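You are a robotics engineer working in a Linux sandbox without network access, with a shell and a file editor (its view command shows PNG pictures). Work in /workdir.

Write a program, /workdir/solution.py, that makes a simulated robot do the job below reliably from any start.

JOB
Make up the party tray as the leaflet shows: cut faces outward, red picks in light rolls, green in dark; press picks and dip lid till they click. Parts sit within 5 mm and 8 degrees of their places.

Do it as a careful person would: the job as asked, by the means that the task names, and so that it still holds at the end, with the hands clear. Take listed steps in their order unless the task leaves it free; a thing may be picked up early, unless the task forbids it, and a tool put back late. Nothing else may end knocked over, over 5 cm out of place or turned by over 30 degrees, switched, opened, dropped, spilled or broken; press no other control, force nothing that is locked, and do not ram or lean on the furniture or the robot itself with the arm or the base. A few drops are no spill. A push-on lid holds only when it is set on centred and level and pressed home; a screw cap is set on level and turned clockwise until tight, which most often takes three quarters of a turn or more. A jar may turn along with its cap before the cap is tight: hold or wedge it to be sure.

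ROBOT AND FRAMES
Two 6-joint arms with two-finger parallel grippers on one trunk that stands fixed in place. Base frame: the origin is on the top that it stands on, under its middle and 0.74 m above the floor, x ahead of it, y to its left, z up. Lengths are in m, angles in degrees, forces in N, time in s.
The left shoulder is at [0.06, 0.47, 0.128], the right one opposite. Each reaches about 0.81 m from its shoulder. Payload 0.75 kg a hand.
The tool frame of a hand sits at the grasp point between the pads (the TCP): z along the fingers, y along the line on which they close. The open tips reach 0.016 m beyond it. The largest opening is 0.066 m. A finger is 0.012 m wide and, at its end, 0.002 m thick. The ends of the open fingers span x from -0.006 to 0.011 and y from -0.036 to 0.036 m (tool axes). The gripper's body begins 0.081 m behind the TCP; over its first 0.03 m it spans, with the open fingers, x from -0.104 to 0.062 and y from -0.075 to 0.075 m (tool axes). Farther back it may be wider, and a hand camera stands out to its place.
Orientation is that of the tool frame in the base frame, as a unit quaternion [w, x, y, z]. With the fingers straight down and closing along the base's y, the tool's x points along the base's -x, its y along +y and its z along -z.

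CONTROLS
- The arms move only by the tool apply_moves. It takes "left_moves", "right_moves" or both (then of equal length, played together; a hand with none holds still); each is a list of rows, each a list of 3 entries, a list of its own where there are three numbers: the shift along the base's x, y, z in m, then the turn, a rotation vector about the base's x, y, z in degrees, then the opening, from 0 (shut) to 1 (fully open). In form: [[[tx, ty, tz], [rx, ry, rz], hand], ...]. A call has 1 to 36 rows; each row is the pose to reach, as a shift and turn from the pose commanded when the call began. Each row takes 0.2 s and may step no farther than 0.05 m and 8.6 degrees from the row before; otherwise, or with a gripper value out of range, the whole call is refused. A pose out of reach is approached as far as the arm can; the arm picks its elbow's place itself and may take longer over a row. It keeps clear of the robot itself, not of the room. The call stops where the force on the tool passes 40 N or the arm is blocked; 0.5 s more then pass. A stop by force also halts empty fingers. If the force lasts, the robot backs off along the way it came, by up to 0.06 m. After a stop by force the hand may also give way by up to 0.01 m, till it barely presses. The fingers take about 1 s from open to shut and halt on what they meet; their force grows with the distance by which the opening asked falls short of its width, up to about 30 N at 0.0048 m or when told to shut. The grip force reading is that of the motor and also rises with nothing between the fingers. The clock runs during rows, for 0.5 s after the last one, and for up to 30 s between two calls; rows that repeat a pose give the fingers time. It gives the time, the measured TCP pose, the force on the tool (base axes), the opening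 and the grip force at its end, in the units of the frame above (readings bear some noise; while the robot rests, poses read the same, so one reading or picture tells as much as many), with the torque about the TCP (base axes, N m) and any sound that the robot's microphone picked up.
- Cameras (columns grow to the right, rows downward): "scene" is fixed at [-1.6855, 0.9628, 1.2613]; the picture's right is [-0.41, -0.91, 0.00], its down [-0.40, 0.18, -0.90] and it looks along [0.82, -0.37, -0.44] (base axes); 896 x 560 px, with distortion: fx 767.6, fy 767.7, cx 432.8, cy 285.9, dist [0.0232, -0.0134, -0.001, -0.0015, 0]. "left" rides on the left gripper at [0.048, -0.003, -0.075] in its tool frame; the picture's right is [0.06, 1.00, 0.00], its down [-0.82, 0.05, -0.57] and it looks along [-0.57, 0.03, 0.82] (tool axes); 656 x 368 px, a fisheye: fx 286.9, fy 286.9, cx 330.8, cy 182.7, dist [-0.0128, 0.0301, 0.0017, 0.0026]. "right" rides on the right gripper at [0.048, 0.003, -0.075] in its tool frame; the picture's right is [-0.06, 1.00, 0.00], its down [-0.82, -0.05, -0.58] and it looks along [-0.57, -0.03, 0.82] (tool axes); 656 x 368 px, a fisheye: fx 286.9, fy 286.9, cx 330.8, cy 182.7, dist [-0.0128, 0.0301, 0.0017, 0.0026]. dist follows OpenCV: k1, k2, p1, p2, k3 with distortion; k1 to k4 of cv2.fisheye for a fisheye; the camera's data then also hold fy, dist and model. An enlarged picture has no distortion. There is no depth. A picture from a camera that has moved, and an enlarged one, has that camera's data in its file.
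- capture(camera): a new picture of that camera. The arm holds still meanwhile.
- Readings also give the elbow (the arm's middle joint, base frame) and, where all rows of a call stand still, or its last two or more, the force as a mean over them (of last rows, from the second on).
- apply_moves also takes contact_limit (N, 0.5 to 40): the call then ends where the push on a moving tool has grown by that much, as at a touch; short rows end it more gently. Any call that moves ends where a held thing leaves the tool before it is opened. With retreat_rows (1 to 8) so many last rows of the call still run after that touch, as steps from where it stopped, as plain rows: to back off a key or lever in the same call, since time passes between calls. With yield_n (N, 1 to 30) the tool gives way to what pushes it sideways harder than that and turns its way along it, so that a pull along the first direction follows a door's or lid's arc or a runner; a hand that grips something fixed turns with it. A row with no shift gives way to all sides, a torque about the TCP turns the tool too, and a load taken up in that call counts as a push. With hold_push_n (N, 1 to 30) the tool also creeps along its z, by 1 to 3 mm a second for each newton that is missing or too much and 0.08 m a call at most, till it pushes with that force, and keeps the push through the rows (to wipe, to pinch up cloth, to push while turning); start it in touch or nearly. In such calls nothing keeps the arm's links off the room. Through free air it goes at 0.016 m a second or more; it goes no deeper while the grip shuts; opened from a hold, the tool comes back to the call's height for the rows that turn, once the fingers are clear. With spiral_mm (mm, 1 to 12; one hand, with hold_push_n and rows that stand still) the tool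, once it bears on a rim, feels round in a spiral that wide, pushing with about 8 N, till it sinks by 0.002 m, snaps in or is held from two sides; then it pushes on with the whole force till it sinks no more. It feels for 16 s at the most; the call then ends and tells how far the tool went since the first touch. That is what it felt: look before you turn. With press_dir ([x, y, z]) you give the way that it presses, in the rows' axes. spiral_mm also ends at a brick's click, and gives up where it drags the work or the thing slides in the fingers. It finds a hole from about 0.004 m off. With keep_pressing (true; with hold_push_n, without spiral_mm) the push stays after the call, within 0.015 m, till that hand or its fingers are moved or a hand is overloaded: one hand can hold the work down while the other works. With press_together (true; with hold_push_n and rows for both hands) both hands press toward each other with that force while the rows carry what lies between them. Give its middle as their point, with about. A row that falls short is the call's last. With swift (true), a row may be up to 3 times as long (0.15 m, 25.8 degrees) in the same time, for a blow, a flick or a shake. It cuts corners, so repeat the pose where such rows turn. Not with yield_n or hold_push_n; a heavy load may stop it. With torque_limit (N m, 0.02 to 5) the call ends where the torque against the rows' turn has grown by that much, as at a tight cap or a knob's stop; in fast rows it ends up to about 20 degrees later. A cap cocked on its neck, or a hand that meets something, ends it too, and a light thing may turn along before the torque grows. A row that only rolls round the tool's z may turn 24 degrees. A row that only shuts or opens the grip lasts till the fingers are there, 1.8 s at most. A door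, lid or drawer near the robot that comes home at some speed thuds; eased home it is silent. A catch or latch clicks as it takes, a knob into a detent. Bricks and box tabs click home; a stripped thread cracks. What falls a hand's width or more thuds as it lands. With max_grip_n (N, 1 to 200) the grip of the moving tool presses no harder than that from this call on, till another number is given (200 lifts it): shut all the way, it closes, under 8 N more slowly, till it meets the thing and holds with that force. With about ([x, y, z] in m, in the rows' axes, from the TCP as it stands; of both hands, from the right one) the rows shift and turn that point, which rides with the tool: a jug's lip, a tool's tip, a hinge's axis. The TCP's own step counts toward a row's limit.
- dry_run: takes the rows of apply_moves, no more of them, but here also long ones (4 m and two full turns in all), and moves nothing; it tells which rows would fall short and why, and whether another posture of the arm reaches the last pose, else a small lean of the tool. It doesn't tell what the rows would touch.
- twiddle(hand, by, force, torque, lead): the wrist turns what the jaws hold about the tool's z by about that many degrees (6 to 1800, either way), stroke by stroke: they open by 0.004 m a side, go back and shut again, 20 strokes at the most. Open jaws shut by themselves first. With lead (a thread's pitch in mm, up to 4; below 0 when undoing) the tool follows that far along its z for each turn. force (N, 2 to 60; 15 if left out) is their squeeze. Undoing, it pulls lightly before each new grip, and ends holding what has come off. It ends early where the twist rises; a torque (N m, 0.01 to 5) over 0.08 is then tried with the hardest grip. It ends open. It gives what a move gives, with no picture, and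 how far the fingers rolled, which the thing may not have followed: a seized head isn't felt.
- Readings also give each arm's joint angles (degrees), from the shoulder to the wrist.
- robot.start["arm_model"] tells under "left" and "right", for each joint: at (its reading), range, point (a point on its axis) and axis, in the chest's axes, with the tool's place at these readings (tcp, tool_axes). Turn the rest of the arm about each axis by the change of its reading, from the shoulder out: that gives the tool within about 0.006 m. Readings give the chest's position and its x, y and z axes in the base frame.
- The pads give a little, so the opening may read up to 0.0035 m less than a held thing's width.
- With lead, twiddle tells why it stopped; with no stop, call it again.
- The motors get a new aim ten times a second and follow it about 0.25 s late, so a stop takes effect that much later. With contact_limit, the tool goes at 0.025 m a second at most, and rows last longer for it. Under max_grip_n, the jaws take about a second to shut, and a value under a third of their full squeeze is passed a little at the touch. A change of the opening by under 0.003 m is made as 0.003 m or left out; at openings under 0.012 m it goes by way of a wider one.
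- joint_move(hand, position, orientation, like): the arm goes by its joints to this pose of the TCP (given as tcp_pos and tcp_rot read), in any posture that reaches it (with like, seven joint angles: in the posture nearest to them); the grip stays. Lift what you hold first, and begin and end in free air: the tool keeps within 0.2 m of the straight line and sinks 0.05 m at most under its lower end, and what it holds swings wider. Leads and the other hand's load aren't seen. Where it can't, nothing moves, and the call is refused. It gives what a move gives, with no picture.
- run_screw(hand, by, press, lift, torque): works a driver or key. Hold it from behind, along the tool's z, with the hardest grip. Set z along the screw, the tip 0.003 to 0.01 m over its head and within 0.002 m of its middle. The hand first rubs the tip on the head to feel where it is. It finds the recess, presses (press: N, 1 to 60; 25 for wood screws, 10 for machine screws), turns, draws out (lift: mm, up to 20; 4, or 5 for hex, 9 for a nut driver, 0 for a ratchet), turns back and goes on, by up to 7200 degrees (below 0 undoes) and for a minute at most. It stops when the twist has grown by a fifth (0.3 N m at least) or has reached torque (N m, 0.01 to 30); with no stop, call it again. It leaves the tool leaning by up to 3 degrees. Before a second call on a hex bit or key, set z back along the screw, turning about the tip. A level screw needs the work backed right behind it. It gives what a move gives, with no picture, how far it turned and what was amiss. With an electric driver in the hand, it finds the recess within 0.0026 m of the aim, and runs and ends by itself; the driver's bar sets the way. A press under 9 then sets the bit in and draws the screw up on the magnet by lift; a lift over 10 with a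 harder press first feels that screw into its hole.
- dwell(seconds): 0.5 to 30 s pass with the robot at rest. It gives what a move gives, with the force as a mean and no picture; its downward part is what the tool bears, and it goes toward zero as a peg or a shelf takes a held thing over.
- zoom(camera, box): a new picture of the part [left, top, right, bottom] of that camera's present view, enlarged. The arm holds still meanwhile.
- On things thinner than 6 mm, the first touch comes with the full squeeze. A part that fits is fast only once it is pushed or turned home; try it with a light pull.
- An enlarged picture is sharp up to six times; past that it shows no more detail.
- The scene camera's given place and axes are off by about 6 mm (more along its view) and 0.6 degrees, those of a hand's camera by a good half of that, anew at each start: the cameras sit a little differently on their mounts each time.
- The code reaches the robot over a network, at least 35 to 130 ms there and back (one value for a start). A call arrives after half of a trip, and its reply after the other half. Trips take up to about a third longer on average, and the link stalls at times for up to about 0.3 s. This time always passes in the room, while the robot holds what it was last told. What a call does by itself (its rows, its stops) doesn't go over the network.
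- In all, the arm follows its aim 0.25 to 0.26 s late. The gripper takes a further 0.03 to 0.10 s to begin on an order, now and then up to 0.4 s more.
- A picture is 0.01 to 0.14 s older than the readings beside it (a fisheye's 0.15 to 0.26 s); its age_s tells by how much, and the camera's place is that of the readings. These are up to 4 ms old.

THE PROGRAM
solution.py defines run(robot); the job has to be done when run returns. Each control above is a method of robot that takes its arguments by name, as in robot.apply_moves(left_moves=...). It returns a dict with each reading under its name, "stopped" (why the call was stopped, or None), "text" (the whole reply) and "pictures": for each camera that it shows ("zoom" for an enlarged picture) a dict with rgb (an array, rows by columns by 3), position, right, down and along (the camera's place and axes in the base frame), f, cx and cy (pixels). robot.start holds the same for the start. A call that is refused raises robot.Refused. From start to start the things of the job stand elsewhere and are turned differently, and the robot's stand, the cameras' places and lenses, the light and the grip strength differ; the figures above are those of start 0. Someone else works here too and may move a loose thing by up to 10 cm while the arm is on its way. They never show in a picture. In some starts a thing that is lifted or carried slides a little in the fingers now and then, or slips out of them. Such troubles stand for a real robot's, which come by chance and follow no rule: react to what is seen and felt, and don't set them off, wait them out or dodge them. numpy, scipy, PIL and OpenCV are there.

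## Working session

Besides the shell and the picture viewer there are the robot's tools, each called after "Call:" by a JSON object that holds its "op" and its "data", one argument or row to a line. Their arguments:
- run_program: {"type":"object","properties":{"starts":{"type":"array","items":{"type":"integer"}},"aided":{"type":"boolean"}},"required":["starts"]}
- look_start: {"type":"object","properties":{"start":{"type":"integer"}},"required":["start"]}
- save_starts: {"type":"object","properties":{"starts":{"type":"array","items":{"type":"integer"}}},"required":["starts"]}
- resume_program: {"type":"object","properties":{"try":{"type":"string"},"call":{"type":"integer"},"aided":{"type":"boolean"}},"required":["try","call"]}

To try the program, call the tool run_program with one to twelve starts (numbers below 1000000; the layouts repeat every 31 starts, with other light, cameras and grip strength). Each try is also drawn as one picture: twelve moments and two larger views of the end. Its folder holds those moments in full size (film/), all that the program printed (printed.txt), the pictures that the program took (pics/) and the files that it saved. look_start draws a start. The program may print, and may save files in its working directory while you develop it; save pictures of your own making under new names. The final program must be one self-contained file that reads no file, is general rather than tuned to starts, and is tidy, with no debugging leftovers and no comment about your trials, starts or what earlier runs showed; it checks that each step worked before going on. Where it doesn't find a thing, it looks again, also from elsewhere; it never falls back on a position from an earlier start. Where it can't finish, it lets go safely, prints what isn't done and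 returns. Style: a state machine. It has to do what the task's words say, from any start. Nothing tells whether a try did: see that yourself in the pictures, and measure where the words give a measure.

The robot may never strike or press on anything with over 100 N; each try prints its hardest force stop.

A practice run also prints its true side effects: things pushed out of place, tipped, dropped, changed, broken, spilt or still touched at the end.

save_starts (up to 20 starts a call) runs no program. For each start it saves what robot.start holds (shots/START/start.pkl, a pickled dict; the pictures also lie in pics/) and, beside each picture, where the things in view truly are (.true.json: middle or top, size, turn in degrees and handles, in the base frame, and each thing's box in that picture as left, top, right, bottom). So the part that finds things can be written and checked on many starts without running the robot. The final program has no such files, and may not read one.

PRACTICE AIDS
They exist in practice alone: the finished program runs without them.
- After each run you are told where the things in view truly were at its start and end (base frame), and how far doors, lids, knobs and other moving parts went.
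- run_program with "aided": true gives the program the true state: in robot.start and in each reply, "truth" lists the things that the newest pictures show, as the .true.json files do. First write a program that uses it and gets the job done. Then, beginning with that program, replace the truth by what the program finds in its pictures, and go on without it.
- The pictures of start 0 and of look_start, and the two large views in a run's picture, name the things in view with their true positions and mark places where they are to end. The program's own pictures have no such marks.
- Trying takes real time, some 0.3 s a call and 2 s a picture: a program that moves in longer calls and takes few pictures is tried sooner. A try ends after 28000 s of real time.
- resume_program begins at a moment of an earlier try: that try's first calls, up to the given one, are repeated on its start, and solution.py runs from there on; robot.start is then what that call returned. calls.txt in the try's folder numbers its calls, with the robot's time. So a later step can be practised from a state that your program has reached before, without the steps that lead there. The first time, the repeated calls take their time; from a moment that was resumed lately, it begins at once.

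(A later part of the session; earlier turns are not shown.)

```bash
cd /workdir && cat dev/devhooks.py dev/lib.py dev/show.py dev/c1.py dev/ed.py dev/t3.py dev/all8.sh; ls dev runs
```

```text
import pickle,os,traceback
LOG=[]
_f=None
def P(*a):
    global _f
    _f=_f or open('out.txt','w')
    print(*[np.round(x,4).tolist() if isinstance(x,(np.ndarray,float)) else x for x in a],file=_f,flush=True)
def keep(tag,pic,**kw):
    a=pic.arm
    LOG.append(dict(tag=tag,side=a.side,call=Spy.n,pic=dict(rgb=cv2.imencode('.png' if tag=='survey' else '.jpg',pic.rgb,[cv2.IMWRITE_JPEG_QUALITY,97])[1].tobytes(),f=pic.f,cx=pic.centre[0],cy=pic.centre[1]),camera=pic.camera,q=pic.q,width=pic.width,mount=a.mount,offset=a.offset,balance=a.balance,truth=Spy.truth,**kw))
    return LOG[-1]
def save(robot=None):
    pickle.dump((LOG,{k:v for k,v in robot.start.items()} if robot else None),open('log.pkl','wb'));pickle.dump(SENT,open('sent.pkl','wb'))
def mmdeg(e): return np.r_[e[:3]/MM,e[3:]/DEG].round(1)
class Spy:
    n=0;texts=None;clock=0;truth=None
    def __init__(s,r): s.r=r;s.start=r.start;s.Refused=r.Refused;Spy.texts=open('texts.txt','w')
    def __getattr__(s,k):
        f=getattr(s.r,k)
        def g(**kw):
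            Spy.n+=1
            r=f(**kw);Spy.clock=r.get('clock',Spy.clock);Spy.truth=r.get('truth',Spy.truth)
            print('##',Spy.n,k,{a:(b if 'moves' not in a else (len(b),np.round(b[-1][0],4).tolist(),round(b[-1][2],2))) for a,b in kw.items()},file=Spy.texts)
            if k=='apply_moves':
                side='left' if 'left_moves' in kw else 'right'
                print('\n'.join(l for l in r['text'].split('\n') if not l.startswith(('chest','head','left' if side=='right' else 'right')) and 'elbow' not in l and 'angles' not in l and '_rot' not in l and 'allow' not in l),file=Spy.texts,flush=True)
                for l in r['text'].split('\n'):
                    if not l.startswith(('chest','head','left','right','clock','stops so far')) and l.strip(): P('      >>',Spy.n,l[:200])
            return r
        return g
class _Pk(pickle.Pickler):
    def persistent_id(s,o):
        if isinstance(o,Spy): return 'robot'
        if isinstance(o,type) and globals().get(o.__name__) is o and o.__module__ in(Spy.__module__,Move.__module__): return 'class:'+o.__name__
def ckpt(state):
    with open(f'ckpt_{Spy.n}.pkl','wb') as f: _Pk(f).dump((Spy.n,state))
def restore(robot,path):
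    class U(pickle.Unpickler):
        def persistent_load(s,p): return robot if p=='robot' else globals()[p[6:]]
    Spy.n,state=U(open(path,'rb')).load()
    return state
def wrap_(cls,name):
    def deco(g):
        f=getattr(cls,name);setattr(cls,name,lambda s,*a,**k:g(f,s,*a,**k))
    return deco
CUR=['']
def _state(name):
    @wrap_(TrayMaker,name)
    def _(f,s):
        CUR[0]=name
        if name in('choose','survey','recover') and not s.pictures: ckpt(s)
        if name!='choose': P(f'{name.upper()} #{Spy.n} t{Spy.clock:.0f}')
        r=f(s)
        if name=='choose' and r is State.APPROACH:
            m=s.move;P(f'===== #{Spy.n}',m.part.name,m.arm.side,'at',m.part.centre.round(3),'tilt',round(tilt_of(m.part.pose)/DEG),'grip',m.part.GRIPS.index(m.grip),'lean',round(180-(np.arctan2(m.hold[2,0],m.hold[2,2])/DEG)%360),'cost',round(float(m.cost),1),'place',s.table.places.index(m.place) if m.place else m.rest[:3,3].round(3))
        if name in('survey','inspect'):
            P('   platter',mmdeg(between(np.eye(4),s.table.platter.pose)),'missing',[p.name for p in s.table.parts if p.local is None])
            for k,p in enumerate(s.table.places):
                if p.part: P('   place',k,p.name,_off(p,p.part),p.clicked)
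        if name=='check' and s.place and s.place.base: P('   seated',_off(s.place,s.part),s.place.part is s.part,s.place.clicked)
        if name=='grasp': P('   width',s.arm.width)
        return r
def _off(place,part):
    seen=inv(place.pose)@part.pose
    return np.r_[(apply(seen,part.HUB)-part.HUB)/MM,tilt_of(seen)/DEG,((heading(seen[:3,0])/DEG+90)%180-90)*isinstance(part,Roll)].round(1)
for _n in 'calibrate survey choose approach grasp carry line_up set_down press check inspect recover'.split(): _state(_n)
@wrap_(TrayMaker,'setback')
def _(f,s,reason,state):
    P('!!!!! SETBACK',f'#{Spy.n}',reason);return f(s,reason,state)
@wrap_(Arm,'photograph')
def _(f,s,box=Arm.NEAR):
    p=f(s,box);p.entry=keep('survey' if box is Arm.WIDE else CUR[0],p,marks=[],marks2=[],things=[]);return p
FITS=[]
@wrap_(Thing,'fit')
def _(f,s,guess,masks,*a,**k):
    r=f(s,guess,masks,*a,**k);r.masks=masks;FITS.append(r);del FITS[:-8];return r
def _note(thing,before,p,args):
    same=[x for x in FITS if np.allclose(x.pose,thing.pose,atol=1e-7)];fit=same[-1] if same else max(FITS,key=lambda x:x.share)
    hub=frame(position=thing.HUB)
    P('   fit',thing.name,f'{fit.share:.2f}/{fit.count}',mmdeg(between(before@hub,fit.pose@hub)),'' if same else 'FAILED')
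    rows=thing.match(fit.pose,p,2*p.f/380,fit.masks[p]);px=p.project(rows[:,:3]);ok=(rows[:,7]>0)&(np.abs(((px-rows[:,3:5])*rows[:,5:7]).sum(1))<1.8)
    p.entry['marks2']+=px[ok].tolist();p.entry['marks']+=px[~ok].tolist()
    p.entry['things'].append(dict(name=thing.name,before=before,after=fit.pose,args=args,held=isinstance(thing.base,Arm),mask=cv2.imencode('.png',fit.masks[p])[1].tobytes()))
@wrap_(Table,'sight')
def _(f,s,part,pics,*a):
    before=part.pose;FITS.clear()
    try: f(s,part,pics,*a)
    finally: _note(part,before,pics[-1],a)
@wrap_(Table,'sight_platter')
def _(f,s,p):
    before=s.platter.pose;FITS.clear()
    try: f(s,p)
    finally: _note(s.platter,before,p,())
@wrap_(Table,'confirm')
def _(f,s,parts,pics):
    b={p:p.pose for p in parts if p.local is not None};f(s,parts,pics)
    for p in b:
        if p.local is None: P('   lost',p.name,apply(b[p],p.HUB).round(3))
@wrap_(Arm,'trim')
def _(f,s,*a):
    n=Spy.n;e=f(s,*a);P('   trim',Spy.n-n,mmdeg(e));return e
@wrap_(Arm,'land')
def _(f,s,g):
    n=Spy.n;r=f(s,g);P('   land',Spy.n-n,mmdeg(between(g,s.pose)),s.force,s.clicked);return r
@wrap_(Arm,'press')
def _(f,s,g):
    n=Spy.n;b=s.pose;f(s,g);P('   press',Spy.n-n,mmdeg(between(b,s.pose)),s.clicked)
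SENT=[]
@wrap_(Arm,'send')
def _(f,s,aims,start,**k):
    q0=s.q
    try: f(s,aims,start,**k)
    finally: SENT.append(dict(n=Spy.n,side=s.side,aims=np.array(aims),start=start,q0=q0,q=s.q,force=s.force,k=k,state=CUR[0],width=s.width))
RESUME=None
def run(robot):
    robot=Spy(robot);t0=time.time()
    try:
        if RESUME:
            job=restore(robot,RESUME);job.calibrate=lambda:State.CHOOSE
            for a in job.arms: a.read(robot.start)
            del job.calibrate;_c=TrayMaker.calibrate;TrayMaker.calibrate=lambda s:State[os.environ.get('ST',FIRST)]
        else: job=TrayMaker(robot)
        job.run()
    except Exception: P(traceback.format_exc());raise
    finally: P('END',Spy.n,Spy.clock,round(time.time()-t0));save(robot)
FIRST='CHOOSE'
import glob,pickle,sys,os
for _f in sorted(glob.glob('/workdir/src/[0-9]*.py')): exec(compile(open(_f).read(),_f,'exec'))
sys.path.insert(0,'/workdir/dev');sys.path.insert(0,'/workdir')
from mont import mont,scat
np.set_printoptions(suppress=True,linewidth=190,precision=3)
def mmdeg(e): return np.r_[e[:3]/MM,e[3:]/DEG].round(1)
def load(run):
    g=sorted(glob.glob(f'/workdir/runs/{run}*'))[0]
    return pickle.load(open(g+'/log.pkl','rb'))
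class Still:
    def __init__(s,l): s.q,s.width,s.mount,s.balance,s.side=l['q'],l['width'],l['mount'],l.get('balance',np.ones(3,np.float32)),l['side'];s.tool=l['camera']@inv(l['mount'])
    def pose_at(s,q): return s.tool
def pic(l,arm=None):
    d=l['pic'];rgb=cv2.imdecode(np.frombuffer(d['rgb'],np.uint8),1)
    if arm: arm.q,arm.width=l['q'],l['width']
    return Picture(arm or Still(l),rgb,d['f'],(d['cx'],d['cy']))
def gam(im,g=.7): return (255*(im/255.)**g).astype(np.uint8)
def dots(im,uv,col=(255,0,0),r=1):
    for u in uv: cv2.circle(im,(int(u[0]*8),int(u[1]*8)),int(r*8),col,-1,cv2.LINE_AA,3)
    return im
def contour(im,mask,col=(0,255,0)):
    cv2.drawContours(im,cv2.findContours(mask.astype(np.uint8),cv2.RETR_LIST,cv2.CHAIN_APPROX_NONE)[0],-1,col,1);return im
show=lambda m:np.ascontiguousarray((np.clip(m,0,1)*255).astype(np.uint8).swapaxes(0,1)[::-1,::-1])
def mosaic(pics,h=.005):
    O=Overhead({p:p.clear for p in pics},None);W=[O.worth(p,h) for p in pics]
    return sum(O.flat(p,p.colour,h)*w[...,None] for p,w in zip(pics,W))/(sum(W)[...,None]+1e-3)
from lay import things as _things
def truth(i):
    cwd=os.getcwd();os.chdir('/workdir');t=_things(i%31);os.chdir(cwd);return t
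class FakeRobot:
    def __init__(s,st): s.start=st
def survey(run):
    fn=f'/workdir/dev/cache/{run}.pkl';LOG,st=load(run)
    arms={s:Arm(FakeRobot(st),s) for s in('left','right')};pics=[pic(l,arms[l['side']]) for l in LOG if l['tag']=='survey'][:16]
    pl=Platter('platter')
    if not os.path.exists(fn):
        t0=time.time();pl.pose=calibrate(pl,pics);miss=np.zeros(1)
        t=[t for t in truth(int(run.split('start')[1])) if 'platter' in t['name']][0]
        print(run,(miss*1e3).round(1),mmdeg(between(frame(rz((t['yaw']+90)*DEG),np.array(t['centre'])*[1,1,0]),pl.pose))[[0,1,5]],round(time.time()-t0))
        for a in arms.values(): print('   ',(a.offset/DEG).round(1),(a.mount[:3,3]*1e3).round(1),a.balance)
        pickle.dump((pl.pose,{s:(a.offset,a.mount,a.balance) for s,a in arms.items()}),open(fn,'wb'))
    pl.pose,c=pickle.load(open(fn,'rb'))
    for s,a in arms.items(): a.offset,a.mount,a.balance=c[s]
    for p in pics: p.register()
    return arms,pics,pl
def crop(p,part,pose,mask=None,half=.06,size=260):
    im=gam(p.rgb).copy();c=p.project(apply(pose,part.HUB));r=half*p.scale(apply(pose,part.HUB));k=size/(2*r)
    im=cv2.warpAffine(im,np.array([[k,0,size/2-k*c[0]],[0,k,size/2-k*c[1]]]),(size,size),flags=cv2.INTER_CUBIC)
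    rows=part.match(pose,p,3*p.f/380,p.clear if mask is None else mask);px=p.project(rows[:,:3]);ok=(rows[:,7]>0)&(np.abs(((px-rows[:,3:5])*rows[:,5:7]).sum(1))<1.6)
    dots(im,(px[ok]-c)*k+size/2,(0,255,255),1.2);dots(im,(px[~ok]-c)*k+size/2,(255,0,255),1.2);return im
def table(i):
    arms,pics,pl=survey(f'013_start{i}');T=Table();T.platter=pl
    L,T.rack.pose,T.board.pose,T.leaflet.pose=pickle.load(open(f'/workdir/dev/cache/T{i}.pkl','rb'))
    for p,l in zip(T.parts,L): p.local=l
    return arms,pics,T
import sys
exec(open('/workdir/dev/lib.py').read())
LOG,_=load(sys.argv[1]);pat=sys.argv[2] if len(sys.argv)>2 else ''
sel=[l for l in LOG if l['tag']!='survey' and pat in l['tag'] or pat=='survey'==l['tag']]
if len(sys.argv)>3: sel=eval('sel['+sys.argv[3]+']')
n=int(sys.argv[4]) if len(sys.argv)>4 else 4
ims=[]
for l in sel:
    im=gam(pic(l).rgb).copy()
    for k,col in(('marks',(255,0,255)),('marks2',(0,255,255))):
        if k in l: dots(im,l[k],col,1.2)
    cv2.putText(im,f"{l.get('call','')} {l['tag']}",(5,30),0,1,(255,255,0),2);ims.append(im)
s=min(656,1600//n);mont(ims,n,size=(s,s))
import sys,io
exec(open('/workdir/dev/lib.py').read())
def ck(run,n):
    g=sorted(glob.glob(f'/workdir/runs/{run}*'))[0]
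    class U(pickle.Unpickler):
        def persistent_load(s,p): return None if p=='robot' else globals()[p[6:]]
    return U(open(f'{g}/ckpt_{n}.pkl','rb')).load()[1]
def pics_of(job,LOG,a,b):
    arms={x.side:x for x in job.arms};qs={x:(x.q,x.width) for x in job.arms}
    r=[pic(l,arms[l['side']]) for l in LOG if a<l['call']<=b]
    for x in qs: x.q,x.width=qs[x]
    return r
def sub(fn,a,b,n=1):
    fn='/workdir/'+fn;s=open(fn).read();assert s.count(a)>=1,(fn,a);open(fn,'w').write(s.replace(a,b) if n==0 else s.replace(a,b,n))
def between_(fn,a,b,new):
    fn='/workdir/'+fn;s=open(fn).read();i=s.index(a);j=s.index(b,i) if b else len(s);open(fn,'w').write(s[:i]+new+s[j:])
exec(open('/workdir/dev/lib.py').read())
NM={'ham':'light roll','tur':'dark roll','hon':'dip cup','dip':'dip lid','bea':'pick'}
_ex=Table.explain
def _e(s,*a):
    f=_ex(s,*a);s.log.append(f);return f
Table.explain=_e
for i in map(int,sys.argv[1:]):
    arms,pics,pl=survey(f'013_start{i}');T=Table();T.platter=pl;t=time.time();T.find_fixtures(pics);print('START',i)
    tr=truth(i);sh=(pl.centre-[x for x in tr if 'platter' in x['name']][0]['centre'])*[1,1,0]
    for kind in eval(os.environ.get('K','Roll,Cup,Pick,Lid')):
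        t=time.time();T.log=[];T.search(kind,pics);print(kind.__name__,round(time.time()-t),'s',' '.join(f'{f.share:.2f}/{f.count}/{(f.name or "-")[0]}/{tilt_of(f.pose)/DEG:.0f}' for f in sorted(T.log,key=lambda f:-f.merit)[:8 if kind in(Roll,Pick) else 5]))
    if 'K' not in os.environ: pickle.dump(([p.local for p in T.parts],T.rack.pose,T.board.pose,T.leaflet.pose),open(f'/workdir/dev/cache/T{i}.pkl','wb'))
    for p in T.parts:
        if p.local is None:
            if 'K' not in os.environ: print('   MISSING',p.name)
            continue
        c=apply(p.pose,[0,0,p.HEIGHT/2])
        m=min((x for x in tr if NM.get(x['name'][:3],'-') in p.name),key=lambda x:norm(x['centre']+sh-c),default=None)
        if m and norm(m['centre']+sh-c)<.02:
            if norm(m['centre']+sh-c)>.0065 or abs(tilt_of(p.pose)/DEG-m['tilt'])>3: print('   ',p.name,((c-m['centre']-sh)*1e3).round(1),round(tilt_of(p.pose)/DEG),m['tilt'])
        elif 'pick' not in p.name: print('   ',p.name,'at',c,round(tilt_of(p.pose)/DEG))
export OMP_NUM_THREADS=1 OPENBLAS_NUM_THREADS=1; (python3 $1 0 1 6 8 >/tmp/a.txt 2>&1 & python3 $1 12 16 23 26 >/tmp/b.txt 2>&1; wait); cat /tmp/a.txt /tmp/b.txt
dev:
45_old.py
aim.py
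aim2.py
aim3.py
aim4.py
aim5.py
all8.sh
base0.py
boot.py
c1.py
c10.pkl
cache
cal.py
cal2.py
cal3.py
common.py
design.py
devhooks.py
dims.py
e1.py
e2.py
e3.py
e4.py
e5.py
e6.py
e7.py
e8.py
e9.py
ed.py
f1.py
f2.py
kin0.py
lib.py
m1.py
m2.py
m3.py
m4.py
mech.py
mont.py
p1.py
p1sum.py
pf.pkl
plat.py
s13.pkl
show.py
src_old
t1.py
t10.py
t2.py
t3.py
t4.py
t5.py
t6.py
t7.py
t8.py
t9.py
x1.py

runs:
003_start2
004_start2
005_start3
006_start3
007_start1
007_start3
008_start5
009_start36
009_start5
010_start3
011_start3
012_start3
013_start0
013_start1
013_start12
013_start16
013_start23
013_start26
013_start6
013_start8
014_start3
015_start3
016_start3
017_start3
018_start3
019_start3
020_start3
021_start3
021_start4
021_start5
```

```bash
cd /workdir && cat runs/021_start5/out.txt | cut -c1-150 | head -330
```

```text
CALIBRATE #0 t0
SURVEY #36 t89
   platter [391.7, -10.2, 0.0, -0.1, -0.1, -0.3] missing []
===== #36 dip cup right at [0.568, -0.352, 0.022] tilt 2 grip 0 lean 0 cost 0.0 place 0
APPROACH #36 t89
   fit dip cup 0.99/99 [0.8, -0.9, 1.7, -0.7, -0.9, 0.0] 
   fit dip cup 0.98/98 [0.0, -0.0, 0.0, -0.0, -0.1, 0.0] 
   trim 0 [-0.1, 0.7, 2.8, -0.1, -0.0, 0.1]
   fit dip cup 0.97/193 [0.4, 0.3, 0.4, 0.3, -0.7, 0.0] 
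   fit dip cup 0.98/196 [0.1, 0.0, 0.0, 0.1, -0.2, 0.0] 
GRASP #42 t132
   trim 0 [-0.4, -0.8, -0.5, 0.1, -0.1, -0.1]
   width 0.0504
CARRY #45 t139
   fit platter 0.94/167 [1.0, 1.1, 0.9, -0.1, 0.1, -0.1] 
   fit dip cup 1.00/76 [-0.6, 0.2, 0.3, 0.2, -0.3, -0.0] FAILED
LINE_UP #51 t160
   trim 2 [-0.4, -0.3, -3.1, -0.2, 0.3, 0.0]
   fit platter 0.99/109 [-0.2, -0.6, 0.1, 0.0, -0.0, 0.0] 
   fit dip cup 0.99/75 [-0.0, -0.1, -0.1, 0.1, 0.0, 0.0] 
   trim 2 [-1.1, -3.1, -8.4, -0.7, 0.2, -0.0]
   fit platter 0.99/113 [0.1, -0.0, 0.1, -0.0, 0.0, -0.1] 
   fit dip cup 0.97/74 [0.0, -0.0, 0.0, 0.1, -0.0, 0.0] 
   trim 2 [-0.9, 0.3, -0.6, 0.3, -0.0, -0.1]
   fit platter 0.99/108 [0.1, 0.2, -0.0, 0.0, -0.0, -0.0] 
   fit dip cup 0.99/76 [0.0, 0.0, -0.0, -0.0, 0.0, -0.0] 
SET_DOWN #64 t179
   land 1 [-1.4, 0.3, -0.0, 0.3, 0.2, -0.2] [3.3, 3.1, 0.2] False
CHECK #66 t183
   fit platter 0.96/178 [-0.1, -0.1, -0.1, -0.0, 0.1, 0.1] 
   fit dip cup 1.00/100 [-0.2, 0.3, -0.2, -0.0, 0.1, 0.0] 
   fit dip cup 1.00/99 [0.1, -0.1, -0.0, 0.0, -0.0, 0.0] 
   seated [-1.6, 0.6, -0.0, 0.0, -0.0] True False
===== #68 dip lid right at [0.274, -0.441, 0.016] tilt 5 grip 0 lean 5 cost 0.7 place 1
APPROACH #68 t185
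   fit dip lid 0.95/76 [-0.0, 0.7, -1.6, -1.3, -0.3, 0.1] 
   fit dip lid 0.73/60 [0.2, 0.0, -0.0, -0.3, 0.2, 0.0] 
   trim 0 [0.4, -0.1, 1.2, -0.2, -0.2, -0.1]
   fit dip lid 0.80/126 [-0.2, 0.1, -2.2, -1.2, 1.0, -0.0] 
   fit dip lid 0.59/94 [0.4, 0.1, -0.1, -0.2, 0.1, 0.0] 
GRASP #77 t208
   trim 0 [-0.7, -0.3, 0.6, -0.0, 0.3, 0.3]
   width 0.0569
CARRY #80 t214
   fit platter 0.98/168 [-0.7, 0.1, -0.1, -0.0, -0.1, -0.1] 
   fit dip lid 0.88/69 [-0.4, -0.5, -3.2, 6.9, 1.1, 0.5] 
LINE_UP #84 t223
   trim 0 [-0.2, -0.7, -0.0, -0.0, 0.1, 0.0]
   fit platter 0.92/114 [-0.1, -0.8, 0.1, 0.2, 0.1, 0.0] FAILED
   fit dip lid 0.89/71 [-0.3, -0.2, -0.2, 0.3, -1.3, 0.0] 
   trim 2 [0.5, -1.0, -3.0, -0.7, 0.2, -0.0]
   fit platter 0.92/119 [0.3, 0.4, -0.1, 0.1, 0.0, 0.0] FAILED
   fit dip lid 0.76/58 [-0.2, -0.1, -3.2, 1.5, -1.8, -0.0] 
   trim 2 [0.5, 1.2, 2.9, -1.6, 0.9, 0.0]
   fit platter 0.93/119 [0.1, 0.1, -0.2, -0.0, -0.1, 0.0] FAILED
   fit dip lid 0.74/55 [-0.2, -0.2, 2.0, 1.6, -2.1, -0.0] 
   trim 2 [0.4, 0.4, 3.4, -2.4, 1.5, -0.7]
   fit platter 0.95/121 [0.2, 0.1, 0.1, -0.0, -0.0, 0.0] FAILED
   fit dip lid 0.76/56 [-0.0, -0.1, 0.1, 0.1, -0.3, -0.0] 
SET_DOWN #98 t245
   land 1 [0.3, -0.9, 0.9, 0.1, -0.2, -0.2] [-6.9, -9.4, -0.5] False
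CHECK #100 t249
!!!!! SETBACK #100 the right arm cannot reach along its line
RECOVER #100 t249
SURVEY #100 t249
   platter [391.3, -10.4, 0.0, -0.1, -0.0, -0.3] missing []
   place 0 dip cup [-1.6, 0.6, -0.0, 0.0, -0.0] False
   place 1 dip lid [0.9, 0.2, 1.3, 0.6, 0.0] False
PRESS #134 t328
   fit platter 0.94/207 [0.6, 0.3, 0.7, 0.1, -0.0, -0.2] FAILED
   fit dip lid 0.98/93 [0.0, 0.1, 0.2, 0.9, -0.8, 0.0] 
   trim 5 [-0.4, -0.4, 1.9, -0.3, 0.2, 0.2]
   land 2 [-0.4, 0.4, 0.1, 0.2, 0.1, 0.0] [-3.8, -7.1, 1.7] False
      >> 149 heard: snap
   press 3 [-0.1, 0.5, -1.1, -0.3, 0.0, 0.2] True
CHECK #151 t373
   fit platter 0.94/188 [-0.3, 0.1, -0.1, -0.0, 0.0, 0.1] 
   fit dip lid 1.00/93 [0.1, 0.5, -0.2, 1.3, -1.3, 0.0] 
   seated [0.3, 0.6, -0.2, 2.4, 0.0] True True
===== #154 light roll left at [0.439, 0.223, 0.038] tilt 0 grip 0 lean 0 cost 0.0 place 2
APPROACH #154 t377
   fit light roll 0.96/96 [0.1, 0.2, 1.0, -0.7, -1.4, -0.1] 
   fit light roll 0.96/96 [0.0, 0.0, 0.0, 0.0, -0.0, -0.0] 
   trim 1 [0.9, -0.3, 1.1, 0.0, -0.3, 0.3]
   fit light roll 0.94/187 [-0.1, -0.0, 0.0, 0.1, 0.0, -0.0] 
   fit light roll 0.94/187 [0.0, -0.0, -0.0, -0.0, 0.0, 0.0] 
GRASP #161 t394
   trim 0 [1.0, -0.5, -0.3, -0.2, 0.1, 0.2]
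   width 0.043
CARRY #165 t403
   fit platter 0.87/55 [-0.7, -2.0, 0.2, 0.1, 0.1, 0.1] FAILED
   fit light roll 0.72/59 [0.0, -0.3, 0.5, -3.7, -1.9, -0.5] FAILED
LINE_UP #169 t413
   trim 1 [0.2, 0.6, 0.6, -0.2, 0.0, 0.1]
   fit platter 0.94/74 [0.1, 0.0, 0.2, -0.0, -0.0, -0.1] 
   fit light roll 0.74/60 [-0.0, 0.0, -0.0, 0.0, 0.2, 0.0] 
SET_DOWN #174 t421
   land 1 [0.4, 0.3, 0.2, -0.2, -0.1, 0.1] [3.2, -7.7, 3.9] False
CHECK #176 t425
   fit platter 0.87/115 [0.0, -0.2, -0.2, 0.0, 0.0, 0.1] FAILED
   fit light roll 0.82/82 [0.1, -0.5, 1.1, -0.3, -0.3, 0.0] 
   fit light roll 0.81/81 [-0.2, 1.0, 0.1, 0.1, -0.0, 0.9] 
   seated [-0.8, 0.3, 0.1, 0.1, 1.0] True False
===== #178 light roll left at [0.479, 0.378, 0.039] tilt 3 grip 0 lean 0 cost 0.0 place 4
APPROACH #178 t426
   fit light roll 0.83/83 [0.0, 0.4, 0.4, 1.1, 3.2, -0.5] 
   fit light roll 0.78/78 [-0.1, 0.0, -0.0, 0.0, 0.1, -0.0] 
   trim 2 [1.4, -0.9, 1.2, 0.1, -0.3, -0.2]
   fit light roll 0.74/149 [0.2, 0.1, -0.1, 0.1, -0.0, 0.1] 
   fit light roll 0.72/144 [-0.0, 0.0, -0.0, 0.0, -0.0, -0.0] 
GRASP #186 t441
   trim 0 [-1.0, -0.3, -0.2, 0.1, -0.1, -0.1]
   width 0.0443
CARRY #190 t449
   fit platter 0.92/54 [-0.3, 1.6, -0.5, 0.1, 0.0, 0.0] FAILED
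   fit light roll 0.84/69 [0.1, 0.6, 1.1, -0.2, -1.2, -0.0] FAILED
LINE_UP #194 t457
   trim 1 [-0.5, 0.5, -0.7, -0.1, 0.0, 0.1]
   fit platter 0.95/87 [0.2, -0.2, 0.5, 0.0, 0.1, -0.1] 
   fit light roll 0.83/68 [-0.1, -0.1, 0.0, -0.2, 0.1, -0.1] 
SET_DOWN #198 t463
   land 1 [-0.9, -0.1, -0.4, -0.2, 0.0, 0.0] [2.6, -1.4, 3.5] False
CHECK #200 t466
   fit platter 0.95/121 [0.1, -0.1, -0.3, -0.1, -0.1, 0.1] 
   fit light roll 0.79/79 [1.0, -0.3, 1.9, 2.2, 3.2, -0.0] 
   fit light roll 0.71/71 [0.1, -0.2, 0.2, -0.0, -0.0, -1.3] 
   seated [-0.5, 0.6, 0.2, 0.0, -1.3] True False
===== #202 light roll left at [0.263, 0.49, 0.033] tilt 13 grip 0 lean -5 cost 2.6 place [0.15, 0.0, 0.0]
APPROACH #202 t468
   fit light roll 0.81/81 [-0.5, -2.0, -0.7, -1.0, 1.1, -0.2] 
   fit light roll 0.82/82 [-0.0, -0.1, -0.0, -0.2, 0.1, -0.0] 
   trim 0 [0.7, 0.2, -0.7, -0.1, -0.2, 0.4]
   fit light roll 0.81/161 [0.1, 0.3, -0.0, -1.0, -0.2, -0.1] 
   fit light roll 0.80/160 [-0.0, 0.0, -0.0, -0.1, 0.0, -0.0] 
GRASP #208 t481
   trim 0 [-0.8, -0.7, 1.2, -0.3, -0.1, -0.2]
   width 0.0439
CARRY #212 t490
   fit light roll 0.74/61 [-0.9, 0.2, 0.6, -0.6, -1.9, -0.4] FAILED
LINE_UP #217 t502
   trim 2 [-0.6, 1.0, 0.6, 0.2, -0.1, 0.0]
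   fit light roll 0.82/67 [0.0, 0.0, -0.1, 0.0, 0.1, 0.0] 
   trim 1 [-0.0, -0.7, -1.4, -0.1, -0.2, -0.6]
   fit light roll 0.83/68 [-0.0, -0.0, -0.0, -0.0, 0.0, 0.0] 
SET_DOWN #224 t511
   land 2 [-0.9, -1.5, -0.7, -0.4, -0.4, -0.4] [-0.7, 1.4, 4.6] False
CHECK #227 t516
   fit light roll 0.81/81 [0.7, -0.0, 2.2, -0.1, 3.2, -0.2] 
===== #229 light roll right at [0.15, -0.002, 0.03] tilt 3 grip 0 lean 0 cost 0.0 place 3
APPROACH #229 t518
   fit light roll 0.86/86 [0.8, 2.2, -0.2, -0.1, -1.3, -0.1] 
   fit light roll 0.88/88 [0.2, 0.0, 0.0, 0.2, 0.2, -0.0] 
   trim 0 [0.1, -0.1, -1.0, -0.2, 0.1, 0.1]
   fit light roll 0.82/165 [-0.1, -0.1, -0.1, 0.0, 0.6, 0.0] 
   fit light roll 0.82/165 [0.0, -0.0, -0.0, 0.0, 0.0, -0.0] 
GRASP #239 t542
   trim 0 [0.3, -1.1, 0.6, 0.3, 0.3, -0.1]
   width 0.0445
CARRY #243 t551
   fit platter 1.00/71 [0.5, 0.8, 0.5, -0.0, -0.0, -0.0] 
   fit light roll 0.79/64 [-0.7, -1.1, 1.3, 1.5, -3.2, 0.3] FAILED
LINE_UP #247 t558
   trim 0 [0.3, 0.4, -0.7, 0.1, -0.2, -0.3]
   fit platter 0.91/94 [0.0, 0.0, 0.1, -0.0, 0.0, -0.1] FAILED
   fit light roll 0.79/65 [-0.0, 0.1, -0.0, 0.1, 0.0, 0.1] 
SET_DOWN #251 t564
   land 1 [1.0, -1.2, -1.0, 0.0, -0.5, -0.3] [0.5, 1.7, 3.5] False
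CHECK #253 t568
   fit platter 0.95/125 [-0.0, -0.1, -0.0, -0.0, 0.0, 0.1] 
   fit light roll 0.83/83 [0.3, 0.3, 2.3, -0.3, 0.9, -0.1] 
   fit light roll 0.69/69 [0.4, 0.2, 0.2, -0.0, 0.1, -0.5] 
   seated [1.2, -1.4, 0.2, 0.1, -0.8] True False
===== #255 dark roll left at [0.279, 0.319, 0.037] tilt 1 grip 0 lean 0 cost 0.0 place 6
APPROACH #255 t570
   fit dark roll 0.81/81 [-0.7, -0.6, 1.1, 0.2, 0.8, -0.1] 
   fit dark roll 0.83/83 [0.0, 0.0, 0.0, 0.0, -0.0, 0.0] 
   trim 0 [0.1, -0.4, -1.4, 0.0, 0.2, 0.1]
   fit dark roll 0.82/164 [-0.0, -0.0, 0.0, 0.0, -0.2, 0.0] 
   fit dark roll 0.82/165 [0.0, 0.0, -0.0, 0.0, -0.2, 0.0] 
GRASP #262 t586
   trim 0 [-0.3, 0.0, -1.0, 0.0, -0.1, 0.3]
   width 0.0432
CARRY #266 t595
   fit platter 0.93/40 [-1.2, -0.9, -0.8, 0.0, 0.0, 0.1] 
   fit dark roll 0.91/75 [0.0, 0.5, -0.2, 1.5, -2.5, -0.2] 
LINE_UP #270 t602
   trim 2 [-0.5, 0.1, 0.5, -0.0, 0.3, 0.3]
   fit platter 0.95/56 [1.2, -0.7, -0.1, 0.0, -0.0, 0.0] 
   fit dark roll 0.65/54 [0.9, 0.5, 0.1, 0.9, -1.7, 0.0] 
   trim 2 [0.2, 0.8, -2.0, 0.4, 0.1, 0.1]
   fit platter 0.96/51 [0.1, 0.1, 0.4, 0.0, 0.1, 0.0] 
   fit dark roll 0.73/61 [-0.1, -0.0, -0.4, 0.2, -0.4, -0.0] 
SET_DOWN #281 t624
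   land 1 [-0.7, 0.3, 0.4, -0.0, -0.0, -0.1] [0.3, -0.9, 4.7] False
CHECK #283 t628
   fit platter 0.95/78 [0.2, 0.2, -0.2, 0.0, -0.0, -0.1] 
   fit dark roll 0.78/78 [-0.4, -0.4, 1.0, 0.8, -3.8, 0.4] 
   fit dark roll 0.71/71 [0.1, 0.5, 0.2, 0.0, -0.1, -0.2] 
   seated [0.7, -0.8, 0.2, 0.1, 0.1] True False
===== #285 dark roll left at [0.446, 0.495, 0.033] tilt 18 grip 0 lean 20 cost 0.3 place 7
APPROACH #285 t630
   fit dark roll 0.96/86 [1.9, 0.5, 1.2, 0.3, -0.2, -0.1] 
   fit dark roll 0.96/86 [0.0, 0.0, 0.0, 0.0, -0.1, -0.0] 
   trim 1 [0.1, 0.6, -0.6, 0.3, 0.0, 0.1]
   fit dark roll 0.96/173 [0.0, -0.1, -0.1, -0.1, -0.2, -0.0] 
   fit dark roll 0.96/173 [0.0, -0.0, -0.0, -0.0, -0.0, 0.0] 
GRASP #293 t644
   trim 0 [-0.2, -1.1, -0.1, -0.2, -0.3, -0.2]
   width 0.043
CARRY #297 t653
   fit platter 0.93/85 [-0.1, -0.7, 0.4, -0.0, 0.0, 0.0] 
   fit dark roll 0.96/66 [-0.5, -1.1, 0.4, -1.2, 0.3, 0.2] 
LINE_UP #301 t663
   trim 2 [0.8, -1.3, 2.2, -0.4, -0.1, 0.0]
   fit platter 1.00/67 [-0.0, -0.3, 0.1, -0.0, -0.0, 0.1] 
   fit dark roll 0.81/57 [0.1, 0.3, -0.1, 0.5, -0.3, -0.1] 
   trim 2 [1.4, -3.1, 5.3, -1.0, -0.6, 0.1]
   fit platter 1.00/68 [0.1, 0.3, -0.0, 0.0, 0.0, 0.0] 
   fit dark roll 0.89/62 [0.0, 0.1, 0.0, 0.2, -0.1, -0.1] 
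   trim 2 [2.0, -3.5, 4.8, -1.1, -0.7, -0.4]
   fit platter 1.00/67 [-0.1, -0.1, 0.3, -0.0, -0.0, 0.1] 
   fit dark roll 0.89/62 [0.1, 0.0, -0.3, -0.2, -0.1, -0.1] 
   trim 2 [2.3, -2.4, 4.8, -0.7, -0.6, 0.2]
   fit platter 1.00/67 [0.3, -0.0, -0.2, 0.0, -0.0, -0.1] 
   fit dark roll 0.86/60 [-0.2, -0.3, 0.4, -0.3, 0.2, 0.0] 
!!!!! SETBACK #315 the dark roll cannot be lined up
CARRY #315 t681
   fit platter 0.92/82 [-0.2, 0.1, -0.2, 0.0, 0.0, -0.0] FAILED
   fit dark roll 0.96/67 [0.3, 0.4, -0.5, 0.5, -0.4, 0.1] FAILED
LINE_UP #317 t684
   trim 2 [0.5, 0.7, -1.9, 0.3, -0.2, -0.3]
   fit platter 1.00/69 [0.0, -0.0, -0.0, -0.0, -0.0, 0.1] 
   fit dark roll 0.86/60 [0.0, 0.0, -0.1, 0.0, -0.1, -0.0] 
SET_DOWN #322 t691
   land 2 [1.0, -1.4, 0.7, -0.7, -0.6, -0.4] [1.5, -4.7, 6.7] False
CHECK #325 t696
   fit platter 1.00/97 [0.3, -0.6, 0.3, 0.0, 0.0, -0.0] 
   fit dark roll 0.96/86 [-0.2, 0.5, 0.9, 0.4, 0.4, -0.1] 
   fit dark roll 0.88/79 [0.0, 0.1, 0.3, -0.0, -0.0, -0.0] 
   seated [1.3, -0.3, 0.3, 0.0, -0.5] True False
===== #327 dark roll left at [0.194, 0.259, 0.037] tilt 1 grip 0 lean 25 cost 1.0 place 5
APPROACH #327 t698
   fit dark roll 1.00/90 [2.0, -1.5, 1.6, 0.7, -1.8, -0.2] 
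   fit dark roll 1.00/90 [0.0, 0.0, 0.0, 0.0, -0.0, -0.0] 
   trim 0 [-0.3, -0.1, -0.2, -0.1, -0.2, -0.5]
   fit dark roll 1.00/180 [-0.1, -0.0, 0.2, -0.1, 0.2, 0.0] 
   fit dark roll 1.00/180 [-0.0, -0.0, 0.0, -0.0, -0.0, -0.0] 
GRASP #334 t710
   trim 0 [0.9, -0.5, -0.1, 0.4, 0.3, 0.1]
   width 0.043
CARRY #338 t719
   fit platter 0.88/86 [-1.2, 1.3, -0.6, 0.0, 0.0, -0.1] FAILED
   fit dark roll 0.87/60 [-0.6, -0.2, 0.5, 0.6, 0.2, -0.2] FAILED
LINE_UP #343 t736
   trim 0 [-0.6, -0.5, -0.5, -0.1, 0.2, -0.1]
   fit platter 0.82/59 [0.0, -0.7, 1.8, -0.1, 0.1, -0.1] FAILED
   fit dark roll 0.84/59 [-0.1, 0.0, 0.0, -0.1, 0.3, -0.1] 
   trim 2 [2.0, -0.4, 1.1, -0.2, -0.5, 0.4]
   fit platter 0.86/61 [-0.3, 0.4, -1.6, 0.0, 0.1, -0.0] 
   fit dark roll 0.86/60 [0.0, 0.0, 0.0, 0.0, -0.0, 0.0] 
   trim 2 [1.7, -3.1, 2.8, -0.9, -0.4, 0.2]
   fit platter 0.86/61 [0.2, -0.1, 0.3, 0.0, 0.0, 0.1] FAILED
   fit dark roll 0.87/60 [0.1, -0.0, -0.2, -0.2, -0.2, 0.1] 
   trim 2 [1.7, -1.7, 3.4, -0.4, -0.3, 0.1]
   fit platter 0.87/60 [-0.2, -0.0, -0.1, -0.0, -0.0, -0.1] 
   fit dark roll 0.88/61 [0.1, 0.0, 0.0, 0.1, -0.2, -0.0] 
!!!!! SETBACK #355 the dark roll cannot be lined up
CARRY #355 t751
   fit platter 0.90/89 [0.2, -0.1, -0.5, 0.1, -0.0, 0.0] FAILED
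   fit dark roll 0.87/60 [-0.1, -0.0, 0.2, -0.1, -0.0, 0.0] 
LINE_UP #357 t754
   trim 0 [0.3, 0.4, 1.0, 0.1, 0.1, -0.1]
   fit platter 0.84/59 [-0.2, 0.3, 0.1, -0.1, 0.0, -0.1] FAILED
   fit dark roll 0.84/59 [0.1, 0.0, -0.1, 0.2, 0.1, -0.0] 
SET_DOWN #360 t758
   land 2 [0.8, -1.7, -1.5, -0.5, -0.2, 0.3] [5.2, -4.0, 7.1] False
CHECK #363 t763
   fit platter 0.84/81 [-0.1, 0.0, -0.0, 0.0, -0.0, 0.0] FAILED
   fit dark roll 0.86/77 [-0.5, 0.5, 2.7, -0.7, -0.1, 0.6] 
   fit dark roll 0.69/62 [-0.1, 0.3, 0.3, -0.0, -0.0, -0.1] 
   seated [-1.0, -0.3, 0.3, 0.0, 0.7] True False
INSPECT #365 t765
   platter [391.3, -10.5, -0.2, -0.0, -0.0, -0.3] missing []
   place 0 dip cup [-1.6, 0.6, -0.0, 0.0, -0.0] False
   place 1 dip lid [0.3, 0.6, -0.2, 2.4, 0.0] True
   place 2 light roll [-0.4, 0.0, 0.3, 0.2, 0.0] False
   place 3 light roll [0.9, -0.7, 1.0, 1.0, -0.3] False
   place 4 light roll [-0.5, 0.4, 0.7, 0.9, -0.3] False
   place 5 dark roll [-1.4, -0.0, 0.4, 1.2, -1.1] False
   place 6 dark roll [1.9, -0.6, 0.7, 2.3, -0.3] False
   place 7 dark roll [1.3, -0.7, 0.5, 1.4, -0.5] False
===== #377 red pick right at [0.475, -0.393, 0.076] tilt 0 grip 0 lean 0 cost 0.0 place 8
APPROACH #377 t792
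   fit red pick 0.96/45 [1.6, -1.5, -0.5, 0.0, 0.1, 0.0] 
   fit red pick 0.96/45 [0.0, -0.0, -0.0, 0.0, 0.1, 0.0] 
   trim 1 [-0.8, -0.4, -2.0, 0.0, -0.0, 0.1]
   fit red pick 0.93/90 [-0.0, 0.2, -0.0, 0.1, 0.1, 0.0] 
   fit red pick 0.95/92 [-0.0, 0.0, -0.0, 0.1, 0.1, 0.0] 
GRASP #384 t812
   trim 1 [0.5, 0.7, -0.9, 0.2, 0.1, -0.2]
   width 0.0115
CARRY #388 t821
   fit platter 0.95/168 [0.4, 0.6, 0.8, -0.0, -0.0, -0.1] 
   fit light roll 0.81/68 [-0.0, 0.5, 0.2, -0.0, 0.1, 0.2] 
   fit red pick 0.89/41 [0.9, -0.1, -1.3, -0.4, -0.6, -0.0] FAILED
LINE_UP #392 t829
   trim 2 [-0.5, 0.5, -3.4, -0.4, 0.1, 0.3]
   fit platter 0.93/89 [0.8, 0.1, -0.1, -0.0, 0.1, -0.0] FAILED
   fit light roll 0.87/75 [-0.1, 0.2, 0.0, 0.0, 0.2, 0.1] 
   fit red pick 0.93/41 [-0.1, 0.1, -0.5, 0.2, 0.3, 0.0] 
SET_DOWN #398 t842
   land 1 [-0.3, 2.5, -3.5, 0.1, -0.0, 0.4] [0.0, 1.8, 2.2] False
   trim 1 [0.1, 0.8, -1.4, 0.1, 0.0, -0.0]
   land 1 [0.8, 0.8, 0.3, 0.3, 0.1, -0.3] [1.6, 3.4, 5.6] False
      >> 402 heard: snap
   press 2 [0.1, 0.3, -1.3, -0.1, 0.1, -0.1] True
CHECK #404 t852
   fit platter 0.95/108 [-0.2, -0.2, -0.2, -0.0, 0.0, -0.0] 
   fit light roll 0.74/62 [0.6, 0.2, 0.1, -0.3, 0.3, 0.3] 
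   fit red pick 0.90/44 [-1.0, -0.7, 0.4, -0.0, -0.0, -0.0] 
   seated [0.4, 0.2, -0.6, 0.3, -0.0] True True
===== #406 red pick right at [0.474, -0.352, 0.076] tilt 0 grip 0 lean 0 cost 0.0 place 9
APPROACH #406 t854
   fit red pick 0.98/47 [1.1, -1.0, -0.2, 0.1, 0.0, 0.0] 
   fit red pick 0.98/47 [0.0, -0.0, -0.0, 0.0, 0.0, 0.0] 
   trim 0 [-0.2, -0.7, 1.0, 0.1, 0.2, -0.0]
   fit red pick 0.91/90 [0.0, -0.1, -0.2, 0.1, 0.1, 0.0] 
   fit red pick 0.93/92 [0.0, 0.0, -0.0, 0.1, 0.1, 0.0] 
GRASP #411 t863
   trim 2 [-0.3, -0.5, -0.2, 0.1, 0.0, 0.2]
```

```bash
cd /workdir && for s in 3 4; do echo "--- $s"; grep -E 'SETBACK|=====|END|lost|>>|missing' runs/021_start$s/out.txt | cut -c1-170; done; ls runs/021_start5 | head -50
```

```text
--- 3
   platter [365.3, 28.4, -0.1, -0.1, -0.1, 3.7] missing []
===== #36 dip cup right at [0.203, -0.177, 0.03] tilt 5 grip 0 lean 5 cost 0.0 place 0
===== #66 dip lid right at [0.242, -0.352, 0.016] tilt 6 grip 0 lean 5 cost 0.7 place 1
      >> 117 heard: snap
===== #122 light roll left at [0.135, 0.298, 0.028] tilt 0 grip 0 lean 0 cost 0.0 place 2
===== #151 light roll left at [0.464, 0.49, 0.038] tilt 1 grip 0 lean 0 cost 0.0 place 4
===== #172 light roll left at [0.242, 0.517, 0.035] tilt 15 grip 2 lean -15 cost 1.7 place 3
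===== #207 dark roll left at [0.525, 0.315, 0.027] tilt 2 grip 0 lean 0 cost 0.0 place 6
===== #238 dark roll left at [0.507, 0.402, 0.032] tilt 10 grip 0 lean 5 cost 0.1 place 7
===== #273 dark roll left at [0.358, 0.435, 0.038] tilt 95 grip 0 lean 40 cost 4.4 place 5
!!!!! SETBACK #278 the dark roll is not seen where it should be
   lost green pick [0.458, -0.392, 0.066]
   platter [365.3, 29.0, -0.6, -0.2, -0.1, 3.8] missing []
===== #313 dark roll left at [0.359, 0.435, 0.036] tilt 93 grip 0 lean 40 cost 4.2 place 5
!!!!! SETBACK #317 the dark roll is not seen where it should be
   platter [365.3, 28.9, -0.3, -0.0, -0.1, 3.6] missing []
===== #352 dark roll left at [0.359, 0.437, 0.035] tilt 89 grip 0 lean 35 cost 3.3 place 5
!!!!! SETBACK #356 the dark roll is not seen where it should be
   lost green pick [0.454, -0.395, 0.079]
   platter [365.4, 28.9, -0.4, -0.1, -0.1, 3.6] missing []
===== #391 dark roll left at [0.359, 0.435, 0.036] tilt 92 grip 0 lean 40 cost 4.2 place 5
!!!!! SETBACK #396 the dark roll is not seen where it should be
   lost green pick [0.474, -0.237, 0.027]
   platter [365.4, 29.0, -0.6, -0.1, -0.1, 3.7] missing []
===== #431 dark roll left at [0.359, 0.435, 0.036] tilt 91 grip 0 lean 35 cost 3.4 place 5
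!!!!! SETBACK #435 the dark roll is not seen where it should be
   platter [365.2, 28.4, -0.1, -0.2, -0.2, 3.4] missing []
===== #470 dark roll left at [0.359, 0.436, 0.034] tilt 92 grip 0 lean -45 cost 5.3 place [0.15, -0.08, 0.0]
!!!!! SETBACK #474 the dark roll is not seen where it should be
END 476 1129.9 1455
--- 4
   platter [372.3, 12.3, 0.0, 0.1, 0.0, 3.6] missing []
===== #36 dip cup right at [0.549, -0.336, 0.019] tilt 1 grip 0 lean 5 cost 0.0 place 0
===== #69 dip lid right at [0.396, -0.381, 0.015] tilt 12 grip 0 lean 5 cost 0.7 place 1
!!!!! SETBACK #98 the dip lid does not sit in its place
===== #98 dip lid left at [0.372, 0.012, 0.042] tilt 8 grip 0 lean -5 cost 1.4 place 1
!!!!! SETBACK #104 the dip lid keeps moving
===== #104 dip lid left at [0.373, 0.012, 0.041] tilt 4 grip 0 lean 0 cost 1.4 place 1
      >> 145 heard: snap
===== #150 light roll left at [0.405, 0.418, 0.04] tilt 1 grip 0 lean 0 cost 0.0 place 2
===== #181 light roll left at [0.374, 0.239, 0.038] tilt 1 grip 0 lean 0 cost 0.0 place 4
===== #204 light roll left at [0.266, 0.488, 0.035] tilt 15 grip 2 lean -20 cost 2.6 place 3
===== #238 dark roll left at [0.251, 0.225, 0.039] tilt 1 grip 0 lean 0 cost 0.0 place 6
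===== #267 dark roll left at [0.566, 0.333, 0.034] tilt 2 grip 0 lean 10 cost 0.1 place 7
===== #301 dark roll left at [0.157, 0.254, 0.034] tilt 16 grip 0 lean 10 cost 0.3 place 5
   platter [373.4, 11.6, 0.5, 0.0, 0.0, 3.4] missing []
===== #340 red pick right at [0.493, -0.224, 0.069] tilt 0 grip 0 lean 0 cost 0.0 place 8
!!!!! SETBACK #367 the red pick cannot be lined up
      >> 383 heard: snap
===== #387 red pick right at [0.481, -0.392, 0.071] tilt 0 grip 0 lean 0 cost 0.0 place 9
      >> 411 heard: snap
!!!!! SETBACK #415 no red pick is found that can be gripped and put in its place
   lost red pick [0.51, -0.376, 0.019]
   lost green pick [0.513, -0.23, 0.018]
   platter [372.7, 11.3, -0.2, 0.3, -0.1, 3.6] missing []
===== #449 red pick right at [0.485, -0.348, 0.067] tilt 0 grip 0 lean -30 cost 1.1 place 10
!!!!! SETBACK #465 the red pick cannot be put down as it is held
   platter [372.8, 11.7, 0.2, 0.2, -0.0, 3.6] missing []
===== #499 red pick right at [0.255, -0.519, 0.256] tilt 27 grip 0 lean -30 cost 0.7 place 10
      >> 502 heard: thud, thud, thud
!!!!! SETBACK #503 the red pick is not seen where it should be
   platter [373.0, 11.5, 0.0, 0.3, -0.0, 3.4] missing []
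===== #536 red pick right at [0.255, -0.52, 0.254] tilt 27 grip 0 lean -30 cost 0.6 place 10
!!!!! SETBACK #539 the red pick is not seen where it should be
   platter [373.1, 11.5, 0.2, 0.1, 0.0, 3.6] missing []
===== #572 red pick right at [0.254, -0.519, 0.254] tilt 27 grip 0 lean -30 cost 0.6 place 10
!!!!! SETBACK #575 the red pick is not seen where it should be
   platter [373.0, 11.6, -0.1, 0.2, -0.1, 3.6] missing []
===== #608 red pick right at [0.255, -0.52, 0.255] tilt 27 grip 0 lean -30 cost 0.7 place 10
!!!!! SETBACK #611 the red pick is not seen where it should be
END 612 1318.5 1800
calls.txt
ckpt_100.pkl
ckpt_134.pkl
ckpt_154.pkl
ckpt_178.pkl
ckpt_202.pkl
ckpt_229.pkl
ckpt_255.pkl
ckpt_285.pkl
ckpt_327.pkl
ckpt_36.pkl
ckpt_365.pkl
ckpt_377.pkl
ckpt_406.pkl
ckpt_440.pkl
ckpt_470.pkl
ckpt_507.pkl
ckpt_537.pkl
ckpt_570.pkl
ckpt_580.pkl
ckpt_68.pkl
film
film.png
log.pkl
out.txt
pics
printed.txt
sent.pkl
solution.py
texts.txt
```

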